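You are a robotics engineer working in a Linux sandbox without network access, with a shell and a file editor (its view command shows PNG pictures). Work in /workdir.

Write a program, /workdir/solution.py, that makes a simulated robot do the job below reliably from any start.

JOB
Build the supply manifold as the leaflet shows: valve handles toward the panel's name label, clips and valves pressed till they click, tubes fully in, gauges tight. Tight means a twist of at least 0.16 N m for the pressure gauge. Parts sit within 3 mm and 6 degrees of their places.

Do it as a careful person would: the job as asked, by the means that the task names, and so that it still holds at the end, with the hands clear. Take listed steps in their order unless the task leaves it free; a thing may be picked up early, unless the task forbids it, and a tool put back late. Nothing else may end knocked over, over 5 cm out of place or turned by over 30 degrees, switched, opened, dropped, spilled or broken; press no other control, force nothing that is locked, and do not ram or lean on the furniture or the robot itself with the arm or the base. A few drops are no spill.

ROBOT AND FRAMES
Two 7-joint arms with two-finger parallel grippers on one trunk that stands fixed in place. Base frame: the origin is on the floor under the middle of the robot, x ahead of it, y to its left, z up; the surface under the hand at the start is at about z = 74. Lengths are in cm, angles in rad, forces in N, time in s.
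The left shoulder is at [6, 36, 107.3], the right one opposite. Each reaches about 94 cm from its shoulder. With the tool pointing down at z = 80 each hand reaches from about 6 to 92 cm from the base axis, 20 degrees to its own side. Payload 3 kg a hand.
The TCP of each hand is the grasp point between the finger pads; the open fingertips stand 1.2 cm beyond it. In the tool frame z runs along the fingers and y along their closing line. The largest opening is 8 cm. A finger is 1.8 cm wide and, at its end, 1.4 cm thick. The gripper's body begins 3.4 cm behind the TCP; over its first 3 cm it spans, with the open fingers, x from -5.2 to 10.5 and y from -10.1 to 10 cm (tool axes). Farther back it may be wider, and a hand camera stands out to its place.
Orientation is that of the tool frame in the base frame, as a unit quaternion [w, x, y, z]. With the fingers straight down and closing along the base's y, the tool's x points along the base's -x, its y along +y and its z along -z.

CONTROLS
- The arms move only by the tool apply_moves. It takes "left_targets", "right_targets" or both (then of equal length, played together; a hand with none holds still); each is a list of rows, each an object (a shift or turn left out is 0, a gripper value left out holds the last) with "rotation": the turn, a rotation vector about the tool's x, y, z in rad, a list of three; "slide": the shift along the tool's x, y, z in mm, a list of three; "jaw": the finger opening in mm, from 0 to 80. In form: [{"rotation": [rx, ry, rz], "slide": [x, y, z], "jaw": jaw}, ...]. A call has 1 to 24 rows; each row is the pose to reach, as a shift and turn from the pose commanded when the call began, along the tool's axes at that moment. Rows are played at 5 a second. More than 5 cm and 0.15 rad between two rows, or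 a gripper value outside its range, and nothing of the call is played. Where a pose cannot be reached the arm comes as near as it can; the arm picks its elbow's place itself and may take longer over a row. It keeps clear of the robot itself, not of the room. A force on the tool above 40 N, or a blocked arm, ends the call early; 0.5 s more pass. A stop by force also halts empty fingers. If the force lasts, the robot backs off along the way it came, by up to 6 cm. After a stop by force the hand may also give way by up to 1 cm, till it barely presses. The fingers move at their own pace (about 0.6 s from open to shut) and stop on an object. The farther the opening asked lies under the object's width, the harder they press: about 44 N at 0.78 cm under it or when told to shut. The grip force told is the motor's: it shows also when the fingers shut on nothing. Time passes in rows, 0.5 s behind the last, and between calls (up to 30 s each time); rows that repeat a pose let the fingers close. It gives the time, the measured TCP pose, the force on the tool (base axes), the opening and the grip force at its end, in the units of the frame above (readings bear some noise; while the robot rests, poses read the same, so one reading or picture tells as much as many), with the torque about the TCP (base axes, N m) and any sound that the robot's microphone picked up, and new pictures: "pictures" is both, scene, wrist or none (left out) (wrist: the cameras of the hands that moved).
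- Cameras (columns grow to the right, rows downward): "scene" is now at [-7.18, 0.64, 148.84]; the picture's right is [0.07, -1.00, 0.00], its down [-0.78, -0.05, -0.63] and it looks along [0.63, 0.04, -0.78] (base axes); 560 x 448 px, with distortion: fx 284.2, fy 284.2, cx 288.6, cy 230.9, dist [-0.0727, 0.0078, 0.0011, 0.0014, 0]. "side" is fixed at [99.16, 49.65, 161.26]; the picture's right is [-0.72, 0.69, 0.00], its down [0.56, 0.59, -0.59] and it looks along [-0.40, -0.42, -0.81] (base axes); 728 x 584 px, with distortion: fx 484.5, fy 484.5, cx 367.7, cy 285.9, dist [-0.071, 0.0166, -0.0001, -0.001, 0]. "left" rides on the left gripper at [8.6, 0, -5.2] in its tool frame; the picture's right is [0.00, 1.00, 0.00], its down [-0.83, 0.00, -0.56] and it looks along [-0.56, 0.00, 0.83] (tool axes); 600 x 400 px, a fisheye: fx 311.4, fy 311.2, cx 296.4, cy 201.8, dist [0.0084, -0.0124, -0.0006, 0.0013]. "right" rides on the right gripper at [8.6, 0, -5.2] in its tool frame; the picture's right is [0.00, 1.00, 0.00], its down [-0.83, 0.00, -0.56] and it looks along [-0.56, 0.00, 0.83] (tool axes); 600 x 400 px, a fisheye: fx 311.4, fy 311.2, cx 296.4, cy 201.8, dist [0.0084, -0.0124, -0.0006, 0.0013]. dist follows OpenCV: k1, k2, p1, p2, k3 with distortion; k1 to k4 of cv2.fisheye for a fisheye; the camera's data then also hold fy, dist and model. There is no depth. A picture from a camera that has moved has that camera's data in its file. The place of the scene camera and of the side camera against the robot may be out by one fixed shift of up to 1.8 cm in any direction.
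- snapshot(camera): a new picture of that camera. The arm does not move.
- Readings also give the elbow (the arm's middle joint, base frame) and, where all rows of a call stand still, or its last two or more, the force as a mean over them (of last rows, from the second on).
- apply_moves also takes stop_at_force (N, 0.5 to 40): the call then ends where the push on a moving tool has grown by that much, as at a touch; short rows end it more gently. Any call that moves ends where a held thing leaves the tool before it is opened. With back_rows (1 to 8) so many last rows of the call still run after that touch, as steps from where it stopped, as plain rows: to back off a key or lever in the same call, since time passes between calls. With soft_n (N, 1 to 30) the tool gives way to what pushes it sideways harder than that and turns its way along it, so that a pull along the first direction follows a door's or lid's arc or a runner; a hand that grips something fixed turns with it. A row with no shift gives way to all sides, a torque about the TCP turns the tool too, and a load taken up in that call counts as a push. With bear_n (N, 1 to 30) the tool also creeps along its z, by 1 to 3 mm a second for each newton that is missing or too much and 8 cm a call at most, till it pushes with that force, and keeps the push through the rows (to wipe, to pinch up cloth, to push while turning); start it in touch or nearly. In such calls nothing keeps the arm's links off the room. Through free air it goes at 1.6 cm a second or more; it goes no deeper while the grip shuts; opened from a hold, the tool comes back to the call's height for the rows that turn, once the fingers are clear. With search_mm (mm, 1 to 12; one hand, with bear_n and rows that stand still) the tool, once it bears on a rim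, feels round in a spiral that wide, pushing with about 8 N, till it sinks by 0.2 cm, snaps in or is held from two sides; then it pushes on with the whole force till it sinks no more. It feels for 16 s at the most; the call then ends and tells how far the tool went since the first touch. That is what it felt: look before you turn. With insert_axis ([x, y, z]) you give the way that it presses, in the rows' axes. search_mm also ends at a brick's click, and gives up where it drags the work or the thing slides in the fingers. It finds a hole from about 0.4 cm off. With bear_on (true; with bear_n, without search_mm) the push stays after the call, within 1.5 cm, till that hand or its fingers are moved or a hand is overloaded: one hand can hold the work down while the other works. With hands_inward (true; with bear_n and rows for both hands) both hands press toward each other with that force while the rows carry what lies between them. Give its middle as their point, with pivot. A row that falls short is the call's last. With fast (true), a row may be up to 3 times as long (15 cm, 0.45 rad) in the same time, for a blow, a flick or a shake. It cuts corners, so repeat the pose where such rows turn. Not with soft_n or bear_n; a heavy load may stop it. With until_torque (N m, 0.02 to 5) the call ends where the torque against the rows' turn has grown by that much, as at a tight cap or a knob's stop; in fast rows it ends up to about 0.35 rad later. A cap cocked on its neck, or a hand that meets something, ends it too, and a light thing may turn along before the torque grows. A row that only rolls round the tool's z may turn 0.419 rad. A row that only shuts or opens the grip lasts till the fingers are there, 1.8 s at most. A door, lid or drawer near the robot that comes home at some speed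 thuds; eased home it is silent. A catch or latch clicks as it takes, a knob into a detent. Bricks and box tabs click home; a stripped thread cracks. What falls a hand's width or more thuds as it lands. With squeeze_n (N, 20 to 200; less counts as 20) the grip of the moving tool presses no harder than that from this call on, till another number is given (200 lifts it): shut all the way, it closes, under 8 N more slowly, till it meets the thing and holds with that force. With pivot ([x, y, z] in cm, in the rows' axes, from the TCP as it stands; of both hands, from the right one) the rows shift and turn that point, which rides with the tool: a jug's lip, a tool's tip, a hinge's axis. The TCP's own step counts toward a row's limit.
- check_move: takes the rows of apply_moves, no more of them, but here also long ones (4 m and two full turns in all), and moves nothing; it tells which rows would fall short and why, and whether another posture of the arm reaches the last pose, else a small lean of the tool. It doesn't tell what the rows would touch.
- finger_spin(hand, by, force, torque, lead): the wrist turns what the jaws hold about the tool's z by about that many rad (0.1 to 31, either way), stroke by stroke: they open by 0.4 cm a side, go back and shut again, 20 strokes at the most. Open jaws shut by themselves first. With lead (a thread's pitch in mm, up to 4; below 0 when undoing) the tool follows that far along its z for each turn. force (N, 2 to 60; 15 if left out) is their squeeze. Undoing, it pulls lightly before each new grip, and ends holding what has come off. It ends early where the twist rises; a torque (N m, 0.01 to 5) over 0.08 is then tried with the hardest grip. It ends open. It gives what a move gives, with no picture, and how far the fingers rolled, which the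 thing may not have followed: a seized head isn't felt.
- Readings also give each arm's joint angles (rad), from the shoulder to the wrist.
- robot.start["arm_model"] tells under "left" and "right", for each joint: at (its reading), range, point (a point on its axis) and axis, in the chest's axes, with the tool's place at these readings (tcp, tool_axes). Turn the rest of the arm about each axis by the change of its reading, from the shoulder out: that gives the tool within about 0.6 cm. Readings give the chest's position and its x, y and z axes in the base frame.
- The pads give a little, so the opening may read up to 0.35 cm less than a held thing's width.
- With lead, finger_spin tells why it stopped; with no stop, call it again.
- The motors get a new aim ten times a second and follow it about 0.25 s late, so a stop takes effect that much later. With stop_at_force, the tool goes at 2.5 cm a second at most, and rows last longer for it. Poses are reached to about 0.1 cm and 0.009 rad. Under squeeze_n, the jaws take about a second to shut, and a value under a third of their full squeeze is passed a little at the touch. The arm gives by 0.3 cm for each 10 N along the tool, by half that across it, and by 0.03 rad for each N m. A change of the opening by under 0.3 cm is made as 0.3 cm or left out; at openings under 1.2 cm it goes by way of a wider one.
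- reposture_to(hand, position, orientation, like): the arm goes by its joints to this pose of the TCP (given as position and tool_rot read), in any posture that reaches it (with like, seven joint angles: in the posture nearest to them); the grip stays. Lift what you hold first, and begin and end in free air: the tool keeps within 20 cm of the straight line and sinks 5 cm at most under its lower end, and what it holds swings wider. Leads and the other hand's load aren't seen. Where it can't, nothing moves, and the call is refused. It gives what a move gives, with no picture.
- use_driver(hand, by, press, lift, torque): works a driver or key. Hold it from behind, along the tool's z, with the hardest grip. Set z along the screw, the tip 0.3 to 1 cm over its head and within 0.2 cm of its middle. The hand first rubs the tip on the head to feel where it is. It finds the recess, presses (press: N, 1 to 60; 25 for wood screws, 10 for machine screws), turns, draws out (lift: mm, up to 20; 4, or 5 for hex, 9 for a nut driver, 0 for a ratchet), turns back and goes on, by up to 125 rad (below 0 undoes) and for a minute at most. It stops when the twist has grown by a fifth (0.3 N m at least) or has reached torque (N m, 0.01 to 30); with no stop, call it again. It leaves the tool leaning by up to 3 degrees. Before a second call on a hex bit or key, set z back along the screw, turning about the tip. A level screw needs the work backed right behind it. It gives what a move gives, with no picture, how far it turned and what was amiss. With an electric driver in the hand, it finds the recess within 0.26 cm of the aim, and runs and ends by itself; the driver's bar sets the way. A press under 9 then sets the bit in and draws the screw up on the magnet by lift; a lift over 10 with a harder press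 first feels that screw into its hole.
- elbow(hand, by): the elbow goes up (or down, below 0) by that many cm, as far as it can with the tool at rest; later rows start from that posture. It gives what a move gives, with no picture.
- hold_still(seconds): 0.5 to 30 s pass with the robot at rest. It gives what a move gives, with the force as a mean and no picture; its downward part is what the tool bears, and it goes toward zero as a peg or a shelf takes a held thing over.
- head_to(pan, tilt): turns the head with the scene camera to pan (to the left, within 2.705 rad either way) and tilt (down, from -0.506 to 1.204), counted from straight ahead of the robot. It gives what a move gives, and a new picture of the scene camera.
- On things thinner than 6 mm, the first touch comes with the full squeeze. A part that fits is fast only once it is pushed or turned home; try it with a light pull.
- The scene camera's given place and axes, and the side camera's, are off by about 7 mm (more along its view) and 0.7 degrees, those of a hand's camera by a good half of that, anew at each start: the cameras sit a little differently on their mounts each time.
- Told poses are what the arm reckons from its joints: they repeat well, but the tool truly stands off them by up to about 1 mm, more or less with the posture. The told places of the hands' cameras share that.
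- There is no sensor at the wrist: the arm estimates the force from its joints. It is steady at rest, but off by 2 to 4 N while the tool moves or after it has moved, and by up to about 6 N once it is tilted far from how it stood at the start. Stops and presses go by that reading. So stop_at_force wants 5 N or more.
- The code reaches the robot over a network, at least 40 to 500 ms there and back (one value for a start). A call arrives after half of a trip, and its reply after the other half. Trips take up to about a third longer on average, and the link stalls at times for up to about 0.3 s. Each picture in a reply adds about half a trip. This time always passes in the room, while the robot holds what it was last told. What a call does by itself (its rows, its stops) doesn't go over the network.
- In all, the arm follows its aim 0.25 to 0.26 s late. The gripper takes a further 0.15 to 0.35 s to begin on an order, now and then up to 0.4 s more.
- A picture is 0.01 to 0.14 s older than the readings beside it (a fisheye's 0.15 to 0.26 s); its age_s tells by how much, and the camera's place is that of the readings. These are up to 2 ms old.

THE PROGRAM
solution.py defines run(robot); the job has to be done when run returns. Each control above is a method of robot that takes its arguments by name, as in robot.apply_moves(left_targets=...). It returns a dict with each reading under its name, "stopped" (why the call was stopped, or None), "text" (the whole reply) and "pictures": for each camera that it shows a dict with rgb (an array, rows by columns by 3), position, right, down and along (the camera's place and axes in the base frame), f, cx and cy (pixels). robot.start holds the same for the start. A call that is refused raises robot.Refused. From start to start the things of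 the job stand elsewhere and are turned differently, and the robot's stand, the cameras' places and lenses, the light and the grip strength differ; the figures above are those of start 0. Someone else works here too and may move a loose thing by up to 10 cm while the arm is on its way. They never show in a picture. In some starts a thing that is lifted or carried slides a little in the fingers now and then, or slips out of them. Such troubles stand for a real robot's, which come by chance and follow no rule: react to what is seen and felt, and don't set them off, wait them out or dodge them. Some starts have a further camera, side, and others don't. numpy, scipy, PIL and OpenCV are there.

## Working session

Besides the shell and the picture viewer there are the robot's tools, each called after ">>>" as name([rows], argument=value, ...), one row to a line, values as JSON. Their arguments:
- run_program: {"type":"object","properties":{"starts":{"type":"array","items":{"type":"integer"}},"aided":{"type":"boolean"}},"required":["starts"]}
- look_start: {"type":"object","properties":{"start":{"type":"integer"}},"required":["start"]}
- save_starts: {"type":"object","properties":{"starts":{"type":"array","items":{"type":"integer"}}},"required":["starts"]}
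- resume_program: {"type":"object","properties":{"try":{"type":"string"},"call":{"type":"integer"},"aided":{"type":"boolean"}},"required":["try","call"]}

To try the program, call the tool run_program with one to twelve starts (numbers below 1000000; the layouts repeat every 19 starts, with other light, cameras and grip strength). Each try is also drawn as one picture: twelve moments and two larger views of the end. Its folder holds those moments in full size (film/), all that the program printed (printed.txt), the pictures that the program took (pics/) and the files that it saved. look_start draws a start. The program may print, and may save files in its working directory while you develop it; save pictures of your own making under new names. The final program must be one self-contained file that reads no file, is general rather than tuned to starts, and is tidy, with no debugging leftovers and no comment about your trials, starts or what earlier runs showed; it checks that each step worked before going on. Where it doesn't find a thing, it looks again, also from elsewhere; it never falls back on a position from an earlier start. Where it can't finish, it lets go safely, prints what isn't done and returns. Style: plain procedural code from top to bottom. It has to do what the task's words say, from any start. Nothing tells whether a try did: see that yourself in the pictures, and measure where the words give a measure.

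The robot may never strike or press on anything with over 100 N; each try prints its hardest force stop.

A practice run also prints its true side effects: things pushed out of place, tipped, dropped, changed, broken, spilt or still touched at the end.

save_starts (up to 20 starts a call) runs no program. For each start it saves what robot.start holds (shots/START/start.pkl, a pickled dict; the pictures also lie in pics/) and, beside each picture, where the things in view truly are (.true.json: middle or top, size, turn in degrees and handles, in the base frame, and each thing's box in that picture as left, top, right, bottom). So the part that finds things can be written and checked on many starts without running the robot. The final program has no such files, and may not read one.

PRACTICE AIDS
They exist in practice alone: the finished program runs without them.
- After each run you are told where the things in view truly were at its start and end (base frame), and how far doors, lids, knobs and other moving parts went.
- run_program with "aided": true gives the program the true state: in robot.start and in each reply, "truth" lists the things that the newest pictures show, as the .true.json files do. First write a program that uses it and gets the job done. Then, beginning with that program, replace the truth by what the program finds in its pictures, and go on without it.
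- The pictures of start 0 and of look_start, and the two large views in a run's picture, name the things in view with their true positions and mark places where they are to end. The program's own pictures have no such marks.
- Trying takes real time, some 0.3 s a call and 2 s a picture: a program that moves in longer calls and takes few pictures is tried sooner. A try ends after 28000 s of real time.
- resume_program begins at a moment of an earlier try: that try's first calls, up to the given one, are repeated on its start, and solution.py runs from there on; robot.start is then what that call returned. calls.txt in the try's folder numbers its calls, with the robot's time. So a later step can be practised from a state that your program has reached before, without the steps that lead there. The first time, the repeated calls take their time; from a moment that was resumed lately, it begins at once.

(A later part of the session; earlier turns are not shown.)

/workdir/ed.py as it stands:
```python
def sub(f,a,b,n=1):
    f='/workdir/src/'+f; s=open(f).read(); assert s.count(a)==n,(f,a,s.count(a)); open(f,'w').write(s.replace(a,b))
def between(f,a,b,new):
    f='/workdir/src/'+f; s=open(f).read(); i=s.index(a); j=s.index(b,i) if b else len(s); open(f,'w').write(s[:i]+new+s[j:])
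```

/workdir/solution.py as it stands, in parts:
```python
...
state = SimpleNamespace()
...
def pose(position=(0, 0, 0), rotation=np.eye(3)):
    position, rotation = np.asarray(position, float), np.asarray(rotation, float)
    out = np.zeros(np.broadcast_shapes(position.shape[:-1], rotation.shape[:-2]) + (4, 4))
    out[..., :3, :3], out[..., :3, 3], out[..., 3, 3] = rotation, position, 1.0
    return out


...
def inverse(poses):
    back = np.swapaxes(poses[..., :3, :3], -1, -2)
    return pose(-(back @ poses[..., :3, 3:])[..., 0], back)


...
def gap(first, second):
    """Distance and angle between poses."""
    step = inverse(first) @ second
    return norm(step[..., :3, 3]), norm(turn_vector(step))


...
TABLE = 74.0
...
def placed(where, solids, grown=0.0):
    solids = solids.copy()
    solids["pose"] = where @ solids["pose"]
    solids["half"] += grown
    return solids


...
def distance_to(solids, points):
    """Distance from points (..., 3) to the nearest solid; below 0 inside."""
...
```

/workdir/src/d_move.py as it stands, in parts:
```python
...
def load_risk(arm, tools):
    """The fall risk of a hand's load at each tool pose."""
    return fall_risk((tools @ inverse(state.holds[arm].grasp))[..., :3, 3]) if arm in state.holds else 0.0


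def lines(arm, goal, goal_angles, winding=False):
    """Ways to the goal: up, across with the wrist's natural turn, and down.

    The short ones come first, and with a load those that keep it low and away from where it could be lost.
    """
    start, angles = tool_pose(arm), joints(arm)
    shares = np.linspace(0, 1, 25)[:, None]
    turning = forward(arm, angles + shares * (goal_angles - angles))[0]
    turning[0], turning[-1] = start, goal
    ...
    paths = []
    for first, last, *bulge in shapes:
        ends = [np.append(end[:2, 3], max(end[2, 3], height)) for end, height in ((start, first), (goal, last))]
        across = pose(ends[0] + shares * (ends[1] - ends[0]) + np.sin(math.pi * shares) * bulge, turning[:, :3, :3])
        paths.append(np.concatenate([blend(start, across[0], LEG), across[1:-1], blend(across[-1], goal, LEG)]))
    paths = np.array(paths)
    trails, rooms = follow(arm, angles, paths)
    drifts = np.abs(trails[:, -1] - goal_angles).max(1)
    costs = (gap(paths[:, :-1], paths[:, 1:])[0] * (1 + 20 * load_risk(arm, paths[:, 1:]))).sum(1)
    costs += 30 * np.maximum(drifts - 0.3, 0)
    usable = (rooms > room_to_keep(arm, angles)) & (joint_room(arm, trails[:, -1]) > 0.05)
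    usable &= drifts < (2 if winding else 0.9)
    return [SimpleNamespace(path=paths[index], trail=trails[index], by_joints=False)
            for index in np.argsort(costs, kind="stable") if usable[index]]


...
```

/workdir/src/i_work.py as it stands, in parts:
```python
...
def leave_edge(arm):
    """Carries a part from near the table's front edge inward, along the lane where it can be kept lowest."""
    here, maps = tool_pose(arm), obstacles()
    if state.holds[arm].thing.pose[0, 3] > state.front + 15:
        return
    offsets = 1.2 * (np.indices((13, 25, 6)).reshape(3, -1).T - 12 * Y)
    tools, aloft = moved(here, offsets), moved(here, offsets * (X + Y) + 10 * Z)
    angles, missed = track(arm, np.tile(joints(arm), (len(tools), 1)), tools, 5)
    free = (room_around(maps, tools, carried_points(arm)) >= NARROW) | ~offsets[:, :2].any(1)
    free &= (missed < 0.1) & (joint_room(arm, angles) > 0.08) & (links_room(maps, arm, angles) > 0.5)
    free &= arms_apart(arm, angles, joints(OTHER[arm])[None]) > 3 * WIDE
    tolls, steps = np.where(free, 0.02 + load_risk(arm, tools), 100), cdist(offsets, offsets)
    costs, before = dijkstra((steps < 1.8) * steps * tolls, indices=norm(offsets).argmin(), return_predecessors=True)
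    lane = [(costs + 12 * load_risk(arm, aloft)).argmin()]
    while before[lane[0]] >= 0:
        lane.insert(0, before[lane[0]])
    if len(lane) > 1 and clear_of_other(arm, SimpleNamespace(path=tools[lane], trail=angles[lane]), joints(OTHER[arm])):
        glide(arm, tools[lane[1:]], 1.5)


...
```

```bash
cd /workdir; cat e32.py; cat mock.py; nproc; free -m
```

```text
from ed import *
between('d_move.py','def fall_risk(centres):','def load_risk(','''def fall_risk(centres):
    """The chance of losing a part that fell from each of these places.

    It may bounce off the table's front edge, or end where no hand fits: at the leaflet's foot or on the panel.
    """
    scatter, below = 0.7 * np.maximum(centres[..., 2] - TABLE - 1.5, 0.5), centres * (X + Y) + TABLE * Z
    inward = (centres[..., 0] - state.front) / scatter
    risk = np.where(inward > 0, np.exp(-inward ** 2) / 2, 1.0)
    for trap, share in ((state.leaflet, 0.25), (state.panel, 0.06)):
        risk += share * np.exp(-(distance_to(placed(trap.pose, trap.solids[:1]), below) / (scatter + 2)) ** 2)
    return risk


''')
sub('d_move.py','keep it low and away from the table\'s edge.','keep it low and away from where it could be lost.')
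sub('d_move.py','itertools.product(firsts, lasts, (0, 7, 14), [0], (0, 4))','itertools.product(firsts, lasts, (0, 7, 14, -7), [0], (0, 4))')
sub('g_grasp.py','chance.uniform(-14, 14, count)','chance.uniform(-28, 28, count)')
sub('g_grasp.py','count = 400','count = 600')
sub('h_look.py','''            state.things = find_leaflet(view)
            if state.things:
                return''','''            state.leaflet = find_leaflet(view)
            if state.leaflet:
                state.things = [state.leaflet]
                return''')
sub('f_find.py','return [new_thing("leaflet", None, where)] if contrast > 60 else []','return new_thing("leaflet", None, where) if contrast > 60 else None')
between('h_look.py','    for leaflet in (thing for thing in state.things if thing.kind == "leaflet"):','def look_ahead','''    foot = state.leaflet.pose
    across = (xs - foot[0, 3]) * foot[0, 1] + (ys - foot[1, 3]) * foot[1, 1]
    behind = (xs - foot[0, 3]) * foot[1, 1] - (ys - foot[1, 3]) * foot[0, 1] + doubt
    slope = np.minimum(TABLE + 0.3 + behind / math.tan(LEAN), TABLE + 27 + doubt)
    state.ground = np.maximum(state.ground, np.float32(slope * (np.abs(across) < 21 + doubt) * (behind > 0)))


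''')
sub('h_look.py','    leaflet = state.things[0]\n','    leaflet = state.leaflet\n')
sub('i_work.py','''    if load_risk(arm, moved(here, 10 * Z)) < 0.05:
        return''','''    if state.holds[arm].thing.pose[0, 3] > state.front + 15:
        return''')
sub('x_dev.py',"('robot','reply','things','panel',","('robot','reply','things','panel','leaflet',")
sub('x_dev.py',"state.panel=state.things[d['panel']];","state.panel=state.things[d['panel']]; state.leaflet=state.things[0];")
s=open('/workdir/rep.py').read().replace("state.panel=state.things[d['panel']];","state.panel=state.things[d['panel']]; state.leaflet=state.things[0];"); open('/workdir/rep.py','w').write(s)
s=open('/workdir/mock.py').read().replace("state.things=find_leaflet(v);","state.leaflet=find_leaflet(v); state.things=[state.leaflet];").replace("state.things=[new_thing(*t[:3]) for t in th]\n","state.things=[new_thing(*t[:3]) for t in th]; state.leaflet=state.things[0]\n"); open('/workdir/mock.py','w').write(s)
"""kinematic mock of the robot: runs the whole job with perception stubbed. python3 mock.py layouts..."""
import sys,os,time,glob,pickle,builtins
for _f in sorted(glob.glob('/workdir/src/[a-w]_*.py')): exec(compile(open(_f).read(),_f,'exec'))
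import json
from PIL import Image
RUNS={**{n:f'013_start{n}' for n in (3,7,8)},**{n:f'014_start{n}' for n in (0,1,2,4,5,6,9,10,11,12,13,14)},**{n:f'015_start{n}' for n in (15,16,17,18)}}
RNG=np.random.default_rng(int(os.environ.get("SEED",0))); V=os.environ.get('V')
np.set_printoptions(linewidth=220,suppress=True,legacy='1.25')
class Mock:
    Refused=RuntimeError
    def __init__(s,start):
        s.start=start; s.q={a:np.array(start[a+'_joint angles']) for a in ARMS}; s.o={a:8.0 for a in ARMS}; s.t=0; s.calls=0; s.rep=0; s.big=0; s.wall=99; s.apart=99; s.room=9
    def reply(s,stopped=None):
        s.calls+=1; r=dict(stopped=stopped,text='',clock=s.t)
        for a in ARMS:
            T=forward(a,s.q[a][None])[0][0]; x,y,z,w=Rotation.from_matrix(T[:3,:3]).as_quat()
            r.update({a+'_position':T[:3,3],a+'_tool_rot':[w,x,y,z],a+'_joint angles':s.q[a],a+'_opening':s.o[a],a+'_wrist_force':np.zeros(3)})
        return r
    def apply_moves(s,**k):
        a='left' if 'left_targets' in k else 'right'; rows=k[a+'_targets']; assert 1<=len(rows)<=24,len(rows)
        T=tool_pose(a); P=np.array([T@moved(spin(r['rotation']),np.array(r['slide'])/10) for r in rows])
        d,g=gap(np.concatenate([T[None],P[:-1]]),P); assert d.max()<5 and g.max()<0.15,(d.max(),g.max())
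        tr,room=follow(a,s.q[a],P[None]); s.q[a]=track(a,tr[:,-1],P[-1:],2)[0][0]; s.t+=0.2*len(rows)+0.7
        s.wall=min(s.wall,(state.left-link_balls(a,tr[0])[...,1]-LINK_RADII).min()); s.apart=min(s.apart,arms_apart(a,tr[0],s.q[OTHER[a]][None]).min()); s.room=min(s.room,room[0])
        s.carry(a,P)
        if room[0]<0: print('   OUT OF RANGE',a,np.round(s.q[a],2),np.round(P[-1][:3,3]))
        if 'jaw' in rows[-1] and not (a in state.holds and rows[-1]['jaw']==0): s.o[a]=rows[-1]['jaw']/10
        return s.reply()
    def reposture_to(s,hand,position,orientation,like): s.big+=np.abs(s.q[hand]-like).max()>0.45; s.carry(hand,forward(hand,np.linspace(s.q[hand],like,6))[0]); s.q[hand]=np.array(like); s.rep+=1; s.t+=1.5; return s.reply()
    def carry(s,a,P):
        if a in state.holds and CARRIES: CARRIES[-1][1].extend((P@inverse(state.holds[a].grasp))[:,:3,3])
    def finger_spin(s,**k): s.o[k['hand']]=6.4; return s.reply('twist')
def look(arm): return None
def check_surroundings(*a): pass
def fit_held(*a): pass
def fit_seat(*a): pass
def astray(*a): return []
def handle_offset(*a): return 0
def refine(*a): pass
def shut_on(arm,thing,width): state.robot.o[arm]=width; state.reply=state.robot.reply()
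def press(*a): state.clicks+=1
def sits_on_seat(t,*a): t.support=1; return True
def search(*a):
    print('   search'); state.things+=state.lost; state.lost=[]
_plan=next_pick
def next_pick(step):
    p=_plan(step); t=p.thing; lean=math.degrees(math.acos(np.clip(-(t.pose@p.grasp)[2,2],-1,1)))
    if p.cost>5: OUT.append(f"{t.kind[0]}{p.arm[0].upper()}{p.cost:.0f}/{lean:.0f}"+(f"h{p.way.room:.1f}" if p.way else '')+('' if p.mounting else f">({p.goal[0,3]:.0f},{p.goal[1,3]:.0f})"))
    return p
CARRIES=[]
_pick=pick
def pick(plan):
    CARRIES.append((plan.thing.kind,[plan.thing.pose[:3,3]])); _pick(plan)
def exposure():
    tot=np.zeros(4)
    for kind,c in CARRIES:
        if kind=='header': continue
        c=np.array(c); ds=norm(np.diff(c,axis=0)); m=(c[1:]+c[:-1])/2; d=m[:,0]-state.front; sc=0.7*np.maximum(m[:,2]-TABLE-1.5,0.5)
        r=[np.where(d<0,1,np.exp(-(d/sc)**2)/2)]
        for t in (state.things[0],state.panel):
            r.append(np.exp(-(distance_to(placed(t.pose,t.solids[:1]),m*(X+Y)+TABLE*Z)/(sc+2))**2))
        tot+=[(x*ds).sum() for x in r]+[ds.sum()]
    CARRIES.clear()
    return f"EXPO edge {tot[0]:.1f} leaflet {tot[1]:.0f} panel {tot[2]:.0f} length {tot[3]:.0f} sum {tot[:3]@[1,0.15,0.1]:.0f}"
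_leave=leave_edge
def leave_edge(arm):
    b=tool_pose(arm)[:3,3]; e=state.holds[arm].thing.pose[0,3]-state.front; _leave(arm)
    if e<14: OUT.append(f"<{state.holds[arm].thing.kind[0]}{e:.0f}:{np.round(tool_pose(arm)[:3,3]-b).astype(int).tolist()}>".replace(' ',''))
def print(*a):
    OUT.append('['+' '.join(map(str,a)).replace('A view is left out: no clear way for the','noview').strip()+']')
_failure=failure
def failure(arm,where,message):
    if V:
        import traceback
        maps=obstacles(); angles,room=posture(arm,where[None]); P=builtins.print
        P('  FAIL',message,[f.name for f in traceback.extract_stack()[-5:-1]],'from',np.round(tool_pose(arm)[:3,3]),np.round(joints(arm),2),'to',np.round(where[:3,3]),np.round(angles[0],2),np.round(room,2),'holds',list(state.holds),'other',np.round(tool_pose(OTHER[arm])[:3,3]))
        pts=carried_points(arm); why=[]
        for route in ROUTES[:2]:
          why.append('|')
          for w in list(route(arm,where,angles[0]))[:14]:
            fine=paced(w.path,1.2); lifting=np.min([norm(fine[:,:2,3]-end[:2,3])+gap(fine,end)[1]*10 for end in w.path[[0,-1]]],0); L=links_room(maps,arm,w.trail)
            why.append('H'*int(not (room_around(maps,fine,pts)>=np.minimum(lifting-0.2,2)).all())+'L'*int(L.min()<min(0,L[0]-.3))+'O'*int(not clear_of_other(arm,w,joints(OTHER[arm]))))
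        P('     ',' '.join(why),'goal apart',arms_apart(arm,angles,joints(OTHER[arm])[None]).round(1),'hands',distance_to(carried_solids(OTHER[arm],tool_pose(OTHER[arm])),place(where,pts)).min().round(1),'room',room_around(maps,np.array([tool_pose(arm),where]),pts))
    return _failure(arm,where,message)
def world(n):
    st=pickle.load(open(f'shots/{n}/start.pkl','rb')); robot=Mock(st); 
    state.reply=st; state.model={a:read_arm_model(a) for a in ARMS}; robot.start=dict(st,**robot.reply())
    begin(robot)
    for arm in ARMS: glide(arm, moved(tool_pose(arm), Z * max(0, 108 - tool_pose(arm)[2, 3])), 4.0, 8)
    for arm in ARMS: retire(arm)
    f=sorted(glob.glob(f'/workdir/runs/{RUNS[n]}/pics/*_scene.png'))[-1]; d=json.load(open(f[:-4]+'.json')); d['rgb']=np.array(Image.open(f).convert('RGB'))
    v=new_view('scene',d,None); state.gain['scene']=white_balance([v.rgb]); read_colours(v); find_table(v); state.leaflet=find_leaflet(v); state.things=[state.leaflet]; lay_ground(UNSEEN,2.0)
    if not os.environ.get('NOTOUR'): OUT.append(f'views {len(tour())}')
    nud,th,state.mount=pickle.load(open(f'det/{n}.pkl','rb')); state.things=[new_thing(*t[:3]) for t in th]; state.leaflet=state.things[0]
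    lay_ground(TABLE,0.2); mark_pegs(); state.panel=[t for t in state.things if t.kind=='panel'][0]
    for t in state.things:
        if t.kind in PARTS: t.pose=resting_prior(t)[1]
        if t.kind in REVERSIBLE and (t.pose[2,2]<-0.5 or abs(t.pose[2,2])<0.5 and RNG.random()<0.5): t.pose=t.pose@FLIP
    state.steps=leaflet_steps()
if __name__=='__main__':
    for n in map(int,sys.argv[1:]):
        OUT=[]; t0=time.time(); RNG=np.random.default_rng(n+100*int(os.environ.get('SEED',0))); world(n); r=state.robot
        for i,step in enumerate(state.steps):
            if not accomplish(step): OUT.append(f'FAILED {i}'); break
        for a in ARMS: travel(a,rest_pose(a))
        builtins.print(n,f'{time.time()-t0:.0f}s t{r.t:.0f} rep{r.rep}/{r.big} wall{r.wall:.1f} ap{r.apart:.1f} room{r.room:.2f}',' '.join(OUT),'\n    ',exposure(),flush=True)
2
               total        used        free      shared  buff/cache   available
Mem:            3984         280        3788          13          79        3703
Swap:              0           0           0
```

```bash
cd /workdir; cat > e33.py <<'EOF'
from ed import *
between('d_move.py','def fall_risk(centres):','def lines(','''def scatter_of(centres):
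    """How far from right below these places a part that fell from them may come to rest."""
    return 0.7 * np.maximum(centres[..., 2] - TABLE - 1.5, 0.5)


def edge_risk(centres):
    """The chance that a part which fell from each of these places would go over the table's front edge."""
    inward = (centres[..., 0] - state.front) / scatter_of(centres)
    return np.where(inward > 0, np.exp(-inward ** 2) / 2, 1.0)


def fall_risk(centres):
    """The chance of losing a fallen part: over the edge, or at the leaflet's foot, where no hand fits."""
    foot = distance_to(placed(state.leaflet.pose, state.leaflet.solids[:1]), centres * (X + Y) + TABLE * Z)
    return edge_risk(centres) + 0.12 * np.exp(-(foot / (scatter_of(centres) + 2)) ** 2)


def load_centres(arm, tools):
    return (tools @ inverse(state.holds[arm].grasp))[..., :3, 3]


''')
sub('d_move.py','''    costs = (gap(paths[:, :-1], paths[:, 1:])[0] * (1 + 20 * load_risk(arm, paths[:, 1:]))).sum(1)
    costs += 30 * np.maximum(drifts - 0.3, 0)
''','''    risks = fall_risk(load_centres(arm, paths[:, 1:])) if arm in state.holds else 0
    costs = (gap(paths[:, :-1], paths[:, 1:])[0] * (1 + 20 * risks)).sum(1) + 30 * np.maximum(drifts - 0.3, 0)
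''')
sub('i_work.py','''    if state.holds[arm].thing.pose[0, 3] > state.front + 15:
        return''','''    if edge_risk(load_centres(arm, here) + 10 * Z) < 0.05:
        return''')
sub('i_work.py','''    tolls, steps = np.where(free, 0.02 + load_risk(arm, tools), 100), cdist(offsets, offsets)
''','''    centres, steps = load_centres(arm, tools), cdist(offsets, offsets)
    tolls = np.where(free, 0.02 + edge_risk(centres), 100)
''')
sub('i_work.py','12 * load_risk(arm, aloft)','12 * edge_risk(load_centres(arm, aloft))')
EOF
python3 e33.py; grep -n "load_risk" src/* *.py | grep -v '^e[0-9]' | grep -v solution.py
export OMP_NUM_THREADS=1 OPENBLAS_NUM_THREADS=1
(NOTOUR=1 python3 mock.py 8 15 > m_a.txt 2>&1 &) ; NOTOUR=1 python3 mock.py 9 17 > m_b.txt 2>&1; sleep 20; cat m_a.txt m_b.txt; cat expo_base.txt; ls runs | tail -20; ls runs/027_start521 | head -20
```

```text
Traceback (most recent call last):
  File "/workdir/mock.py", line 102, in <module>
    OUT=[]; t0=time.time(); RNG=np.random.default_rng(n+100*int(os.environ.get('SEED',0))); world(n); r=state.robot
                                                                                            ~~~~~^^^
  File "/workdir/mock.py", line 91, in world
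    f=sorted(glob.glob(f'/workdir/runs/{RUNS[n]}/pics/*_scene.png'))[-1]; d=json.load(open(f[:-4]+'.json')); d['rgb']=np.array(Image.open(f).convert('RGB'))
      ~~~~~~~~~~~~~~~~~~~~~~~~~~~~~~~~~~~~~~~~~~~~~~~~~~~~~~~~~~~~~~^^^^
IndexError: list index out of range
Traceback (most recent call last):
  File "/workdir/mock.py", line 102, in <module>
    OUT=[]; t0=time.time(); RNG=np.random.default_rng(n+100*int(os.environ.get('SEED',0))); world(n); r=state.robot
                                                                                            ~~~~~^^^
  File "/workdir/mock.py", line 91, in world
    f=sorted(glob.glob(f'/workdir/runs/{RUNS[n]}/pics/*_scene.png'))[-1]; d=json.load(open(f[:-4]+'.json')); d['rgb']=np.array(Image.open(f).convert('RGB'))
      ~~~~~~~~~~~~~~~~~~~~~~~~~~~~~~~~~~~~~~~~~~~~~~~~~~~~~~~~~~~~~~^^^^
IndexError: list index out of range
0 93s t1093 rep40/11 wall6.3 ap4.1 room0.04 hL10/15h2.4 vL6/2h2.9 vL6/16h2.2 tL10/15>(50,46) tR11/0>(57,-42) vL7/7h1.7 vL7/15h1.9 vR9/18h1.8 tR10/0>(50,22) tL11/0>(63,25) vL8/14h2.4 
     EXPO 82.5 c2.0/52cm d31>7 peak0.20@46(d7,h12) | c2.5/60cm d6>33 peak0.24@10(d6,h12) | v2.3/78cm d12>15 peak0.12@66(d12,h16) | v4.1/64cm d29>10 peak0.27@52(d10,h21) | t9.2/60cm d13>15 peak0.30@29(d7,h15) | t9.9/48cm d11>10 peak0.39@26(d5,h16) | t15.1/95cm d17>14 peak0.27@70(d14,h27) | v15.4/109cm d15>13 peak0.29@90(d14,h28) | t4.2/65cm d27>18 peak0.16@51(d19,h27) | t12.4/63cm d13>13 peak0.28@47(d13,h27)
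1 74s t918 rep24/2 wall6.5 ap4.2 room0.10 hR8/0 cR8/0>(49,14) tL12/15>(49,48) vR13/18>(48,-50) cL8/30h2.7 vL6/18h2.2 vL10/32h1.5 vR7/18h3.3 
     EXPO 61.0 t19.2/108cm d11>15 peak0.32@56(d8,h18) | v2.6/48cm d15>14 peak0.22@24(d5,h9) | v3.4/91cm d8>14 peak0.06@17(d12,h14) | t3.2/42cm d12>14 peak0.13@37(d14,h19) | v7.2/79cm d13>15 peak0.18@30(d10,h16) | t19.7/94cm d15>15 peak0.28@76(d15,h29)
2 72s t811 rep27/5 wall4.9 ap4.7 room0.06 hL5/29 hR8/0 vL7/17h2.2 vL7/31h2.3 vL10/24h1.4 vL11/9h1.4 
     EXPO 30.2 c2.8/40cm d6>23 peak0.28@10(d6,h12) | v1.7/82cm d28>30 peak0.06@54(d22,h23) | v2.9/64cm d18>22 peak0.10@18(d18,h21) | v2.2/62cm d10>21 peak0.11@21(d15,h18) | t6.1/64cm d17>22 peak0.19@22(d18,h27) | t11.5/79cm d10>21 peak0.29@28(d14,h29)
3 64s t903 rep20/6 wall17.1 ap5.7 room0.06 cR6/15>(41,-0) cL7/8>(41,-0) tR12/15>(50,-38) vR7/1h2.9 vL7/17h2.5 vL7/15h2.7 vL8/17h2.1 
     EXPO 63.5 t17.5/103cm d11>15 peak0.31@55(d8,h18) | t7.9/85cm d15>28 peak0.23@22(d15,h26) | v10.1/89cm d9>19 peak0.25@44(d13,h24) | v5.4/64cm d6>19 peak0.28@10(d6,h12) | v5.8/82cm d7>19 peak0.22@52(d13,h22) | t6.2/63cm d19>19 peak0.16@23(d19,h27) | t5.4/57cm d12>19 peak0.19@32(d11,h17)
4 52s t962 rep25/12 wall8.8 ap5.2 room0.10 hR8/0 cR7/15>(57,-11) gR6/15>(57,-11) vL6/15h3.6 vL7/16h1.9 vL7/16h1.9 vL5/30 vR6/13h3.6 
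     EXPO 42.2 c3.1/38cm d14>10 peak0.24@20(d5,h10) | g2.5/44cm d12>15 peak0.17@27(d8,h13) | v5.3/81cm d25>21 peak0.13@59(d21,h28) | v5.5/80cm d18>26 peak0.18@23(d18,h27) | v5.0/84cm d21>32 peak0.16@30(d16,h23) | t6.5/60cm d11>21 peak0.22@32(d11,h19) | t5.1/69cm d18>26 peak0.18@22(d18,h27) | t3.4/71cm d25>32 peak0.13@32(d20,h27)
5 64s t835 rep22/10 wall6.2 ap4.0 room0.13 cR6/15 vL6/17h2.0 vL8/10h1.9 vL9/17h2.8 vR7/30h2.3 vR9/16h1.5 
     EXPO 21.3 v2.1/75cm d7>30 peak0.07@56(d19,h21) | v2.3/82cm d3>23 peak0.22@4(d3,h6) | v3.7/62cm d16>23 peak0.13@24(d12,h16) | t8.4/75cm d9>23 peak0.25@27(d14,h26)
6 78s t959 rep34/9 wall7.8 ap4.1 room0.04 tR7/15>(42,-34) vL8/0h2.5 vL10/20h1.5 vL11/15h2.7 vR6/16h1.9 vR8/16h1.7 vR9/32h1.3 
     EXPO 30.7 v5.6/61cm d5>25 peak0.29@13(d6,h12) | v3.0/76cm d30>22 peak0.12@55(d22,h28) | v1.6/72cm d8>27 peak0.07@40(d27,h29) | v5.4/77cm d6>32 peak0.26@13(d7,h14) | t7.2/56cm d12>22 peak0.24@27(d10,h19) | t4.3/68cm d19>27 peak0.15@22(d19,h27)
7 76s t982 rep25/6 wall3.0 ap4.2 room0.11 hL6/0>(55,-10) cL6/15>(54,-8) gL6/30h2.0 vL7/1h2.9 vL8/45>(54,-8) vR10/16h1.4 vR7/17h2.5 tR10/0>(56,12) vR10/11h1.4 
     EXPO 19.3 v2.4/76cm d6>34 peak0.07@39(d18,h20) | t1.9/72cm d28>14 peak0.07@45(d12,h13) | v3.6/104cm d30>25 peak0.14@78(d12,h17) | t7.7/68cm d14>25 peak0.27@22(d14,h27)
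8 106s t1061 rep39/13 wall2.9 ap3.1 room0.06 cL6/0 tR9/15>(50,36) tL10/0>(64,36) tL11/0>(52,-25) vR12/7>(50,-60) cL14/0>(66,10) vR11/0>(58,-60) gR11/15>(50,-72) cL6/30h2.8 vR6/7h3.1 vR10/0h2.7 tR10/0>(51,12) vR7/9h2.1 
     EXPO 89.1 t15.6/104cm d11>14 peak0.29@49(d7,h16) | c2.5/37cm d16>9 peak0.20@21(d5,h9) | g1.9/115cm d30>14 peak0.05@78(d12,h13) | v2.1/81cm d22>24 peak0.07@41(d15,h17) | v4.6/97cm d13>13 peak0.20@84(d13,h22) | t3.3/41cm d10>13 peak0.16@36(d13,h19) | v2.5/75cm d4>18 peak0.13@54(d23,h29) | t12.4/101cm d25>15 peak0.27@74(d15,h29) | v10.2/117cm d29>13 peak0.30@97(d13,h28) | t7.3/57cm d15>18 peak0.24@22(d15,h26) | t20.8/88cm d13>13 peak0.32@69(d13,h29)
9 95s t1112 rep48/16 wall3.3 ap4.8 room0.06 hL6/0>(52,-10) cR6/0 vR8/21>(60,-59) tR6/0>(68,-53) tL10/0>(60,37) vL10/8>(72,44) gR10/30>(52,-10) vL6/16h2.1 tL10/0>(72,30) vL7/5h3.5 vR7/3h2.8 vR7/6h2.7 vR8/7h2.0 
     EXPO 71.8 g14.3/104cm d44>6 peak0.44@80(d6,h25) | g2.6/54cm d6>28 peak0.21@24(d12,h20) | v9.0/104cm d16>19 peak0.22@36(d9,h16) | v13.3/116cm d13>19 peak0.27@46(d8,h16) | v11.1/112cm d4>19 peak0.24@52(d9,h16) | t7.1/78cm d22>19 peak0.16@62(d19,h27) | t10.6/74cm d11>19 peak0.26@25(d14,h27)
024_start519
024_start520
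024_start521
024_start522
024_start523
024_start524
026_start515
027_start514
027_start516
027_start519
027_start521
027_start522
027_start523
027_start526
027_start527
027_start528
027_start529
027_start530
027_start531
028_start528
calls.txt
film.png
log.txt
printed.txt
solution.py
state0070.pkl
state0092.pkl
state0113.pkl
state0147.pkl
state0183.pkl
state0202.pkl
state0225.pkl
state0243.pkl
state0263.pkl
state0282.pkl
state0298.pkl
state0338.pkl
state0361.pkl
state0394.pkl
state0420.pkl
```

```bash
cd /workdir; cat src/x_dev.py; cat rep.py; du -sh runs; find runs -name 'pics' -type d | head; find runs -name '*.png' | wc -l; ls shots | head -30
```

```text
# ---- dev helpers
import pickle, time, traceback, os, resource
DEV = SimpleNamespace(calls=0, views=[], truth=None)
def true_error(t,axes=np.eye(3)):
    if not DEV.truth: return ''
    c=place(t.pose,[{'panel':(0,0,3.35),'header':(0,0,1.15),'valve':(0,-0.65,0)}.get(t.kind,(0,0,0))])[0]
    L=[x for x in DEV.truth if t.kind in x['name'] and norm(c-x['centre'])<5]
    if not L: return ' T?'
    x=min(L,key=lambda x:norm(c-x['centre'])); yaw=math.degrees(math.atan2(t.pose[1,0],t.pose[0,0])); tilt=math.degrees(math.acos(np.clip(t.pose[2,2],-1,1)))
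    return f" T[err {np.round((c-x['centre'])@axes,2)} dyaw {(yaw-x['yaw']+180)%360-180:.0f} tilt {tilt:.0f}/{x['tilt']} z {x['centre'][2]}]"
def log(*a):
    with open('log.txt','a') as f: f.write(' '.join(map(str,a))+'\n')
def sp(T):
    return f"{np.round(T[:3,3],2)} r{np.round(np.degrees(turn_vector(T)),1)}"
class Counted:
    def __init__(s,r): s.r=r
    def __getattr__(s,k):
        v=getattr(s.r,k)
        if k in ('start','Refused'): return v
        def f(**a):
            DEV.calls+=1
            r=v(**a)
            if k=='snapshot': DEV.truth=r.get('truth')
            return r
        return f
_command=command
def command(control,**a):
    r=_command(control,**a)
    arms=[k for k in ARMS if k+'_targets' in a or a.get('hand')==k]
    extra=[l for l in r['text'].split('\n') if not any(l.startswith(k) for k in ('left_','right_','clock','chest','head','left joints allow','right joints allow','stops so far','hardest press'))]
    opts={k:(np.round(v,2).tolist() if isinstance(v,list) else v) for k,v in a.items() if 'targets' not in k and k!='hand'}
    for arm in arms or ['left']:
        rows=a.get(arm+'_targets')
        last='' if not rows else f"{len(rows)}r {np.round(rows[-1]['slide'],1)} {np.round(norm(np.array(rows[-1]['rotation'])),2)} j{np.round(rows[-1].get('jaw',-1))}"
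        log(f"  #{DEV.calls} {r['clock']:.1f} {control[:5]} {arm[0]} {last} {opts or ''} -> p={r[arm+'_position']} F={r.get(arm+'_mean force',r[arm+'_wrist_force'])} M={r[arm+'_wrist_torque']} o={opening(arm)} g={r[arm+'_gripper_force']} q={np.round(joints(arm),2).tolist()} ap={arms_apart(arm,joints(arm)[None],joints(OTHER[arm])[None])[0]:.0f} | {' / '.join(extra)}")
    return r
def light(things): return [{k:v for k,v in vars(t).items() if k not in ('solids','size','spacing','rims','dense','points')} for t in things]
_look=look
def look(arm):
    v=_look(arm); v.n=DEV.calls+1
    log(f"  #{DEV.calls} look {arm} pic {v.n}")
    with open('views.pkl','ab') as f:
        pickle.dump(dict(n=v.n,arm=arm,hands=v.hands,loads=[([t is l for t in state.things].index(True),s) for l,s in v.loads],things=light(state.things),mount=dict(state.mount),
          truth=DEV.truth,tool={a:tool_pose(a) for a in ARMS},holds={a:([t is h.thing for t in state.things].index(True),h.grasp,h.width) for a,h in state.holds.items()}),f)
    return v
_refine=refine
def refine(views,things,*a,**k):
    found=_refine(views,things,*a,**k)
    if len(views)<=2 and OVERLAYS:
        for e in found:
            im=np.sqrt(2.0*e.view.light).clip(0,255).astype(np.uint8); im=cv2.resize(im,None,fx=2,fy=2,interpolation=cv2.INTER_CUBIC)
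            c,r=project(e.view,e.points)
            for x,y,o,q in zip(c,r,e.offsets,e.clear):
                col=(255,0,255) if q<0.15 else (0,255,0) if abs(o)<0.8 else (255,255,0) if o>0 else (0,255,255)
                cv2.circle(im,(int(((x+0.5)*2-0.5)*16),int(((y+0.5)*2-0.5)*16)),20,col,-1,cv2.LINE_AA,4)
            cv2.imwrite(f"o{e.view.n:04d}_{things[0].kind if len(things)==1 else 'all'}.jpg",im[...,::-1])
    return found
def traced(name,after=None,before=None):
    inner=globals()[name]
    def outer(*a,**k):
        b=before(*a,**k) if before else None
        try: r=inner(*a,**k)
        except Setback as e:
            log(f'!! {name}: {e}'); raise
        if after: log(f'{name}:',after(b,r,*a,**k))
        return r
    globals()[name]=outer
traced('fit_held',lambda b,r,arm,views:f"{state.holds[arm].thing.kind} sup {state.holds[arm].thing.support:.2f} moved in tool {sp(inverse(state.holds[arm].grasp)@b)} now {sp(state.holds[arm].thing.pose)}{' DOUBT'*bool(state.holds[arm].doubtful)}{true_error(state.holds[arm].thing,tool_pose(arm)[:3,:3])}",lambda arm,views:state.holds[arm].grasp)
traced('fit_panel',lambda b,r,*a:f"sup {state.panel.support:.2f}/{state.panel.border:.0f} moved {sp(inverse(b)@state.panel.pose)}",lambda *a:state.panel.pose)
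traced('astray',lambda b,r,views,things,upd=():' '.join(f"{t.kind[0]}{getattr(t,'support',-1):.2f}/{getattr(t,'border',0):.0f}" for t in things if best_views(views,t,1))+' | '+' '.join(sp(moved(t.pose@inverse(pose(rotation=p[:3,:3])),-p[:3,3])) for t,p in zip(upd,b) if t)+f' GONE {[(t.kind,np.round(t.pose[:3,3],1)) for t in r]}'*bool(r),lambda views,things,upd=():[t.pose if t else None for t in upd])
traced('plan_step',lambda b,p,c,seat:f"{time.process_time()-b:.1f}s cost {p.cost:.1f}"+(f" {p.thing.kind} at {sp(p.thing.pose)} {p.arm} w{p.width:.2f} grasp {sp(p.grasp)} lean {np.degrees(np.arccos(np.clip(-(p.thing.pose@p.grasp)[2,2],-1,1))):.0f} way {p.way and (sp(p.way.grasp),round(float(p.way.room),1))} mounting {p.mounting} goal {sp(p.goal)}" if np.isfinite(p.cost) else ''),lambda *a:time.process_time())
traced('mount',lambda b,r,arm,step:f"DONE {step.kind} off seat {sp(inverse(seat_of(step))@step.part.pose)} in panel {sp(inverse(state.panel.pose)@step.part.pose)} t={state.reply['clock']}")
traced('sits_on_seat',lambda b,r,t,step,views:f"{r} sup {t.support:.2f}/{t.border:.0f} off {sp(inverse(seat_of(step))@t.pose)}{true_error(t)} panel{true_error(state.panel)}")
traced('handle_angle',lambda b,r,arm,step:f'{np.degrees(r):.1f} {true_error(step.part)}'); traced('square_up'); traced('leave_edge',lambda b,r,arm:f'{state.holds[arm].thing.pose[0,3]-state.front:.0f} from edge, went {np.round(tool_pose(arm)[:3,3]-b,1)}',lambda arm:tool_pose(arm)[:3,3])
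traced('handle_offset',lambda b,r,views,t:f"{r:.3f} views {[v.n for v in views]} {true_error(t)}")
traced('tighten',lambda b,r,*a:(r,state.reply['stopped'])); traced('push_in'); traced('side_views',lambda b,r,*a:len(r)); traced('tell_ends'); traced('next_pick'); traced('bring_within_grasp'); traced('get_rid_of_load',lambda *a:'DONE')
traced('hand_over',lambda *a:'DONE',lambda giver,way:log('handover',giver,sp(way.meeting),'take',sp(way.grasp),way.width,way.room))
traced('inspect',lambda *a:[i for i,s in enumerate(state.steps) if not s.part],lambda:checkpoint())
traced('plan_push',lambda b,p,t:f'{t.kind} at {sp(t.pose)} '+str(p and (round(float(p.cost),1),p.arm,np.round(p.start,1),np.round(p.end,1),np.round(p.hand[:3,2],2),sp(p.outcome)))); traced('push_clear',lambda b,r,t:r)
traced('search',lambda *a:f'lacking {lacking()}')
traced('set_down',lambda *a:'DONE'); traced('pick',lambda *a:'DONE'); traced('line_up',lambda *a:'DONE'); traced('travel')
traced('survey',lambda *a:f'cpu {time.process_time():.0f} lacking {lacking()}\n'+'\n'.join(f"   {t.kind} {t.colour} {sp(t.pose)} {getattr(t,'support',0):.2f}" for t in state.things)+f"\n mounts {[sp(m) for m in state.mount.values()]}")
def checkpoint():
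    d={k:v for k,v in vars(state).items() if k not in ('robot','reply','things','panel','leaflet','steps','holds','lost','model','ground')}
    idx=lambda t:None if t is None else [t is o for o in state.things].index(True)
    d.update(things=light(state.things),panel=idx(state.panel),parts=[idx(s.part) for s in state.steps],ground=cv2.imencode('.png',np.round((state.ground-70)*100).astype(np.uint16))[1],
             holds={a:dict(vars(h),thing=idx(h.thing)) for a,h in state.holds.items()},model=state.model)
    pickle.dump(d,open(f'state{DEV.calls:04d}.pkl','wb')); log(f'== checkpoint {DEV.calls}')
def restore(d):
    vars(state).update(d); state.lost=[]; state.things=[]
    for t in d['things']:
        n=new_thing(t['kind'],t['colour'],t['pose']); vars(n).update(t); state.things.append(n)
    state.panel=state.things[d['panel']]; state.leaflet=state.things[0]; state.steps=leaflet_steps()
    for s,i in zip(state.steps,d['parts']): s.part=None if i is None else state.things[i]
    state.holds={a:SimpleNamespace(**dict(h,thing=state.things[h['thing']])) for a,h in d['holds'].items()}
    state.ground=(cv2.imdecode(d['ground'],-1)/100+70).astype(np.float32)
traced('advance',None,lambda step:checkpoint())
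def run(robot):
    np.set_printoptions(linewidth=250,suppress=True,legacy='1.25')
    robot=Counted(robot)
    try:
        if RESUME:
            import base64
            restore(pickle.loads(base64.b64decode(RESUME))); state.robot,state.reply=robot,robot.start; DEV.calls=RESUME_CALL
        else:
            begin(robot); prepare()
        dev_job()
        finish()
    except Exception: print(traceback.format_exc()); log(traceback.format_exc())
    print('clock',state.reply['clock'],'cpu',round(time.process_time()),'MB',resource.getrusage(0).ru_maxrss//1000)
def dev_job():
    if not ORDER: return work()
    for i in ORDER:
        if not state.steps[i].part and not accomplish(state.steps[i]): break
"""offline replay helpers for executor runs"""
from lib import *
from crop import picfiles
def records(run):
    out={}
    with open(f'/workdir/runs/{run}/views.pkl','rb') as f:
        while True:
            try: r=pickle.load(f); out[r['n']]=r
            except EOFError: return out
def things_of(light):
    out=[]
    for t in light:
        n=new_thing(t['kind'],t['colour'],t['pose']); vars(n).update(t); out.append(n)
    return out
def open_state(run,n=None):
    fs=sorted(glob.glob(f'/workdir/runs/{run}/state*.pkl')); f=[x for x in fs if n is None or int(x[-8:-4])<=n][-1:] or fs[:1]
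    d=pickle.load(open(f[0],'rb')); vars(state).update(d); state.things=things_of(d['things']); state.panel=state.things[d['panel']]; state.leaflet=state.things[0]; state.lost=[]
    state.ground=(cv2.imdecode(d['ground'],-1)/100+70).astype(np.float32); state.steps=leaflet_steps()
    for s,i in zip(state.steps,d['parts']): s.part=None if i is None else state.things[i]
    state.holds={a:SimpleNamespace(**dict(h,thing=state.things[h['thing']])) for a,h in d['holds'].items()}
_cache={}
def view_at(run,n,world=True):
    """the view n; with world, also the state as it was when that was taken"""
    if run not in _cache: _cache[run]=records(run),picfiles(run)
    r=_cache[run][0][n]
    if world:
        open_state(run,n); state.things=things_of(r['things']); state.panel=[t for t in state.things if t.kind=='panel'][0]; state.mount=dict(r['mount'])
        state.holds={a:SimpleNamespace(thing=state.things[i],grasp=g,width=w) for a,(i,g,w) in r['holds'].items()}
        state.reply={}
        for a,T in r['tool'].items():
            x,y,z,w=Rotation.from_matrix(T[:3,:3]).as_quat(); state.reply[a+'_position']=T[:3,3]; state.reply[a+'_tool_rot']=[w,x,y,z]
    v=new_view(r['arm'],load_pic(_cache[run][1][n]),r['hands'],[(state.things[i] if world else None,s) for i,s in r['loads']]); v.n=n
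    return read_colours(v)
def flat(v,T,w,res):
    xs,ys=np.meshgrid(np.arange(-w*res,w*res+1)/res,-np.arange(-w*res,w*res+1)/res)
    P=place(T,np.stack([xs,ys,0*xs],-1).reshape(-1,3)).reshape(xs.shape+(3,)); c,r=project(v,P)
    return cv2.remap((v.rgb*state.gain[v.camera]).clip(0,255).astype(np.uint8),c.astype(np.float32),r.astype(np.float32),cv2.INTER_CUBIC)
def save(ims,cols,name='a',gamma=1.0):
    ims=list(ims)
    while len(ims)%cols: ims.append(0*ims[0])
    im=np.vstack([np.hstack(ims[i:i+cols]) for i in range(0,len(ims),cols)])
    cv2.imwrite(f'/workdir/v/{name}.png',(255*(im[...,::-1]/255)**gamma).astype(np.uint8))
import re
def at_checkpoint(run,n):
    """the state at a checkpoint, with the arms as the log has them"""
    R=records(run); view_at(run,max(k for k in R if k<=n+1)); open_state(run,n); state.clicks=0
    for l in open(f'/workdir/runs/{run}/log.txt'):
        m=re.match(r'  #(\d+) [\d.]+ \w+ ([lr]) .* o=([\d.-]+) .* q=(\[.*?\])',l)
        if m and int(m[1])<=n:
            arm={'l':'left','r':'right'}[m[2]]; q=np.array(eval(m[4])); T=forward(arm,q[None])[0][0]; T[:3,3]=eval(re.search(r'p=(\[.*?\])',l)[1])
            x,y,z,w=Rotation.from_matrix(T[:3,:3]).as_quat()
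            state.reply.update({arm+'_opening':float(m[3]),arm+'_joint angles':q,arm+'_position':T[:3,3],arm+'_tool_rot':[w,x,y,z]})
1.5G	runs
116
0
1
10
1003
11
12
13
14
15
16
17
18
19
2
20
21
22
3
38
4
41
5
515
57
6
7
8
9
```

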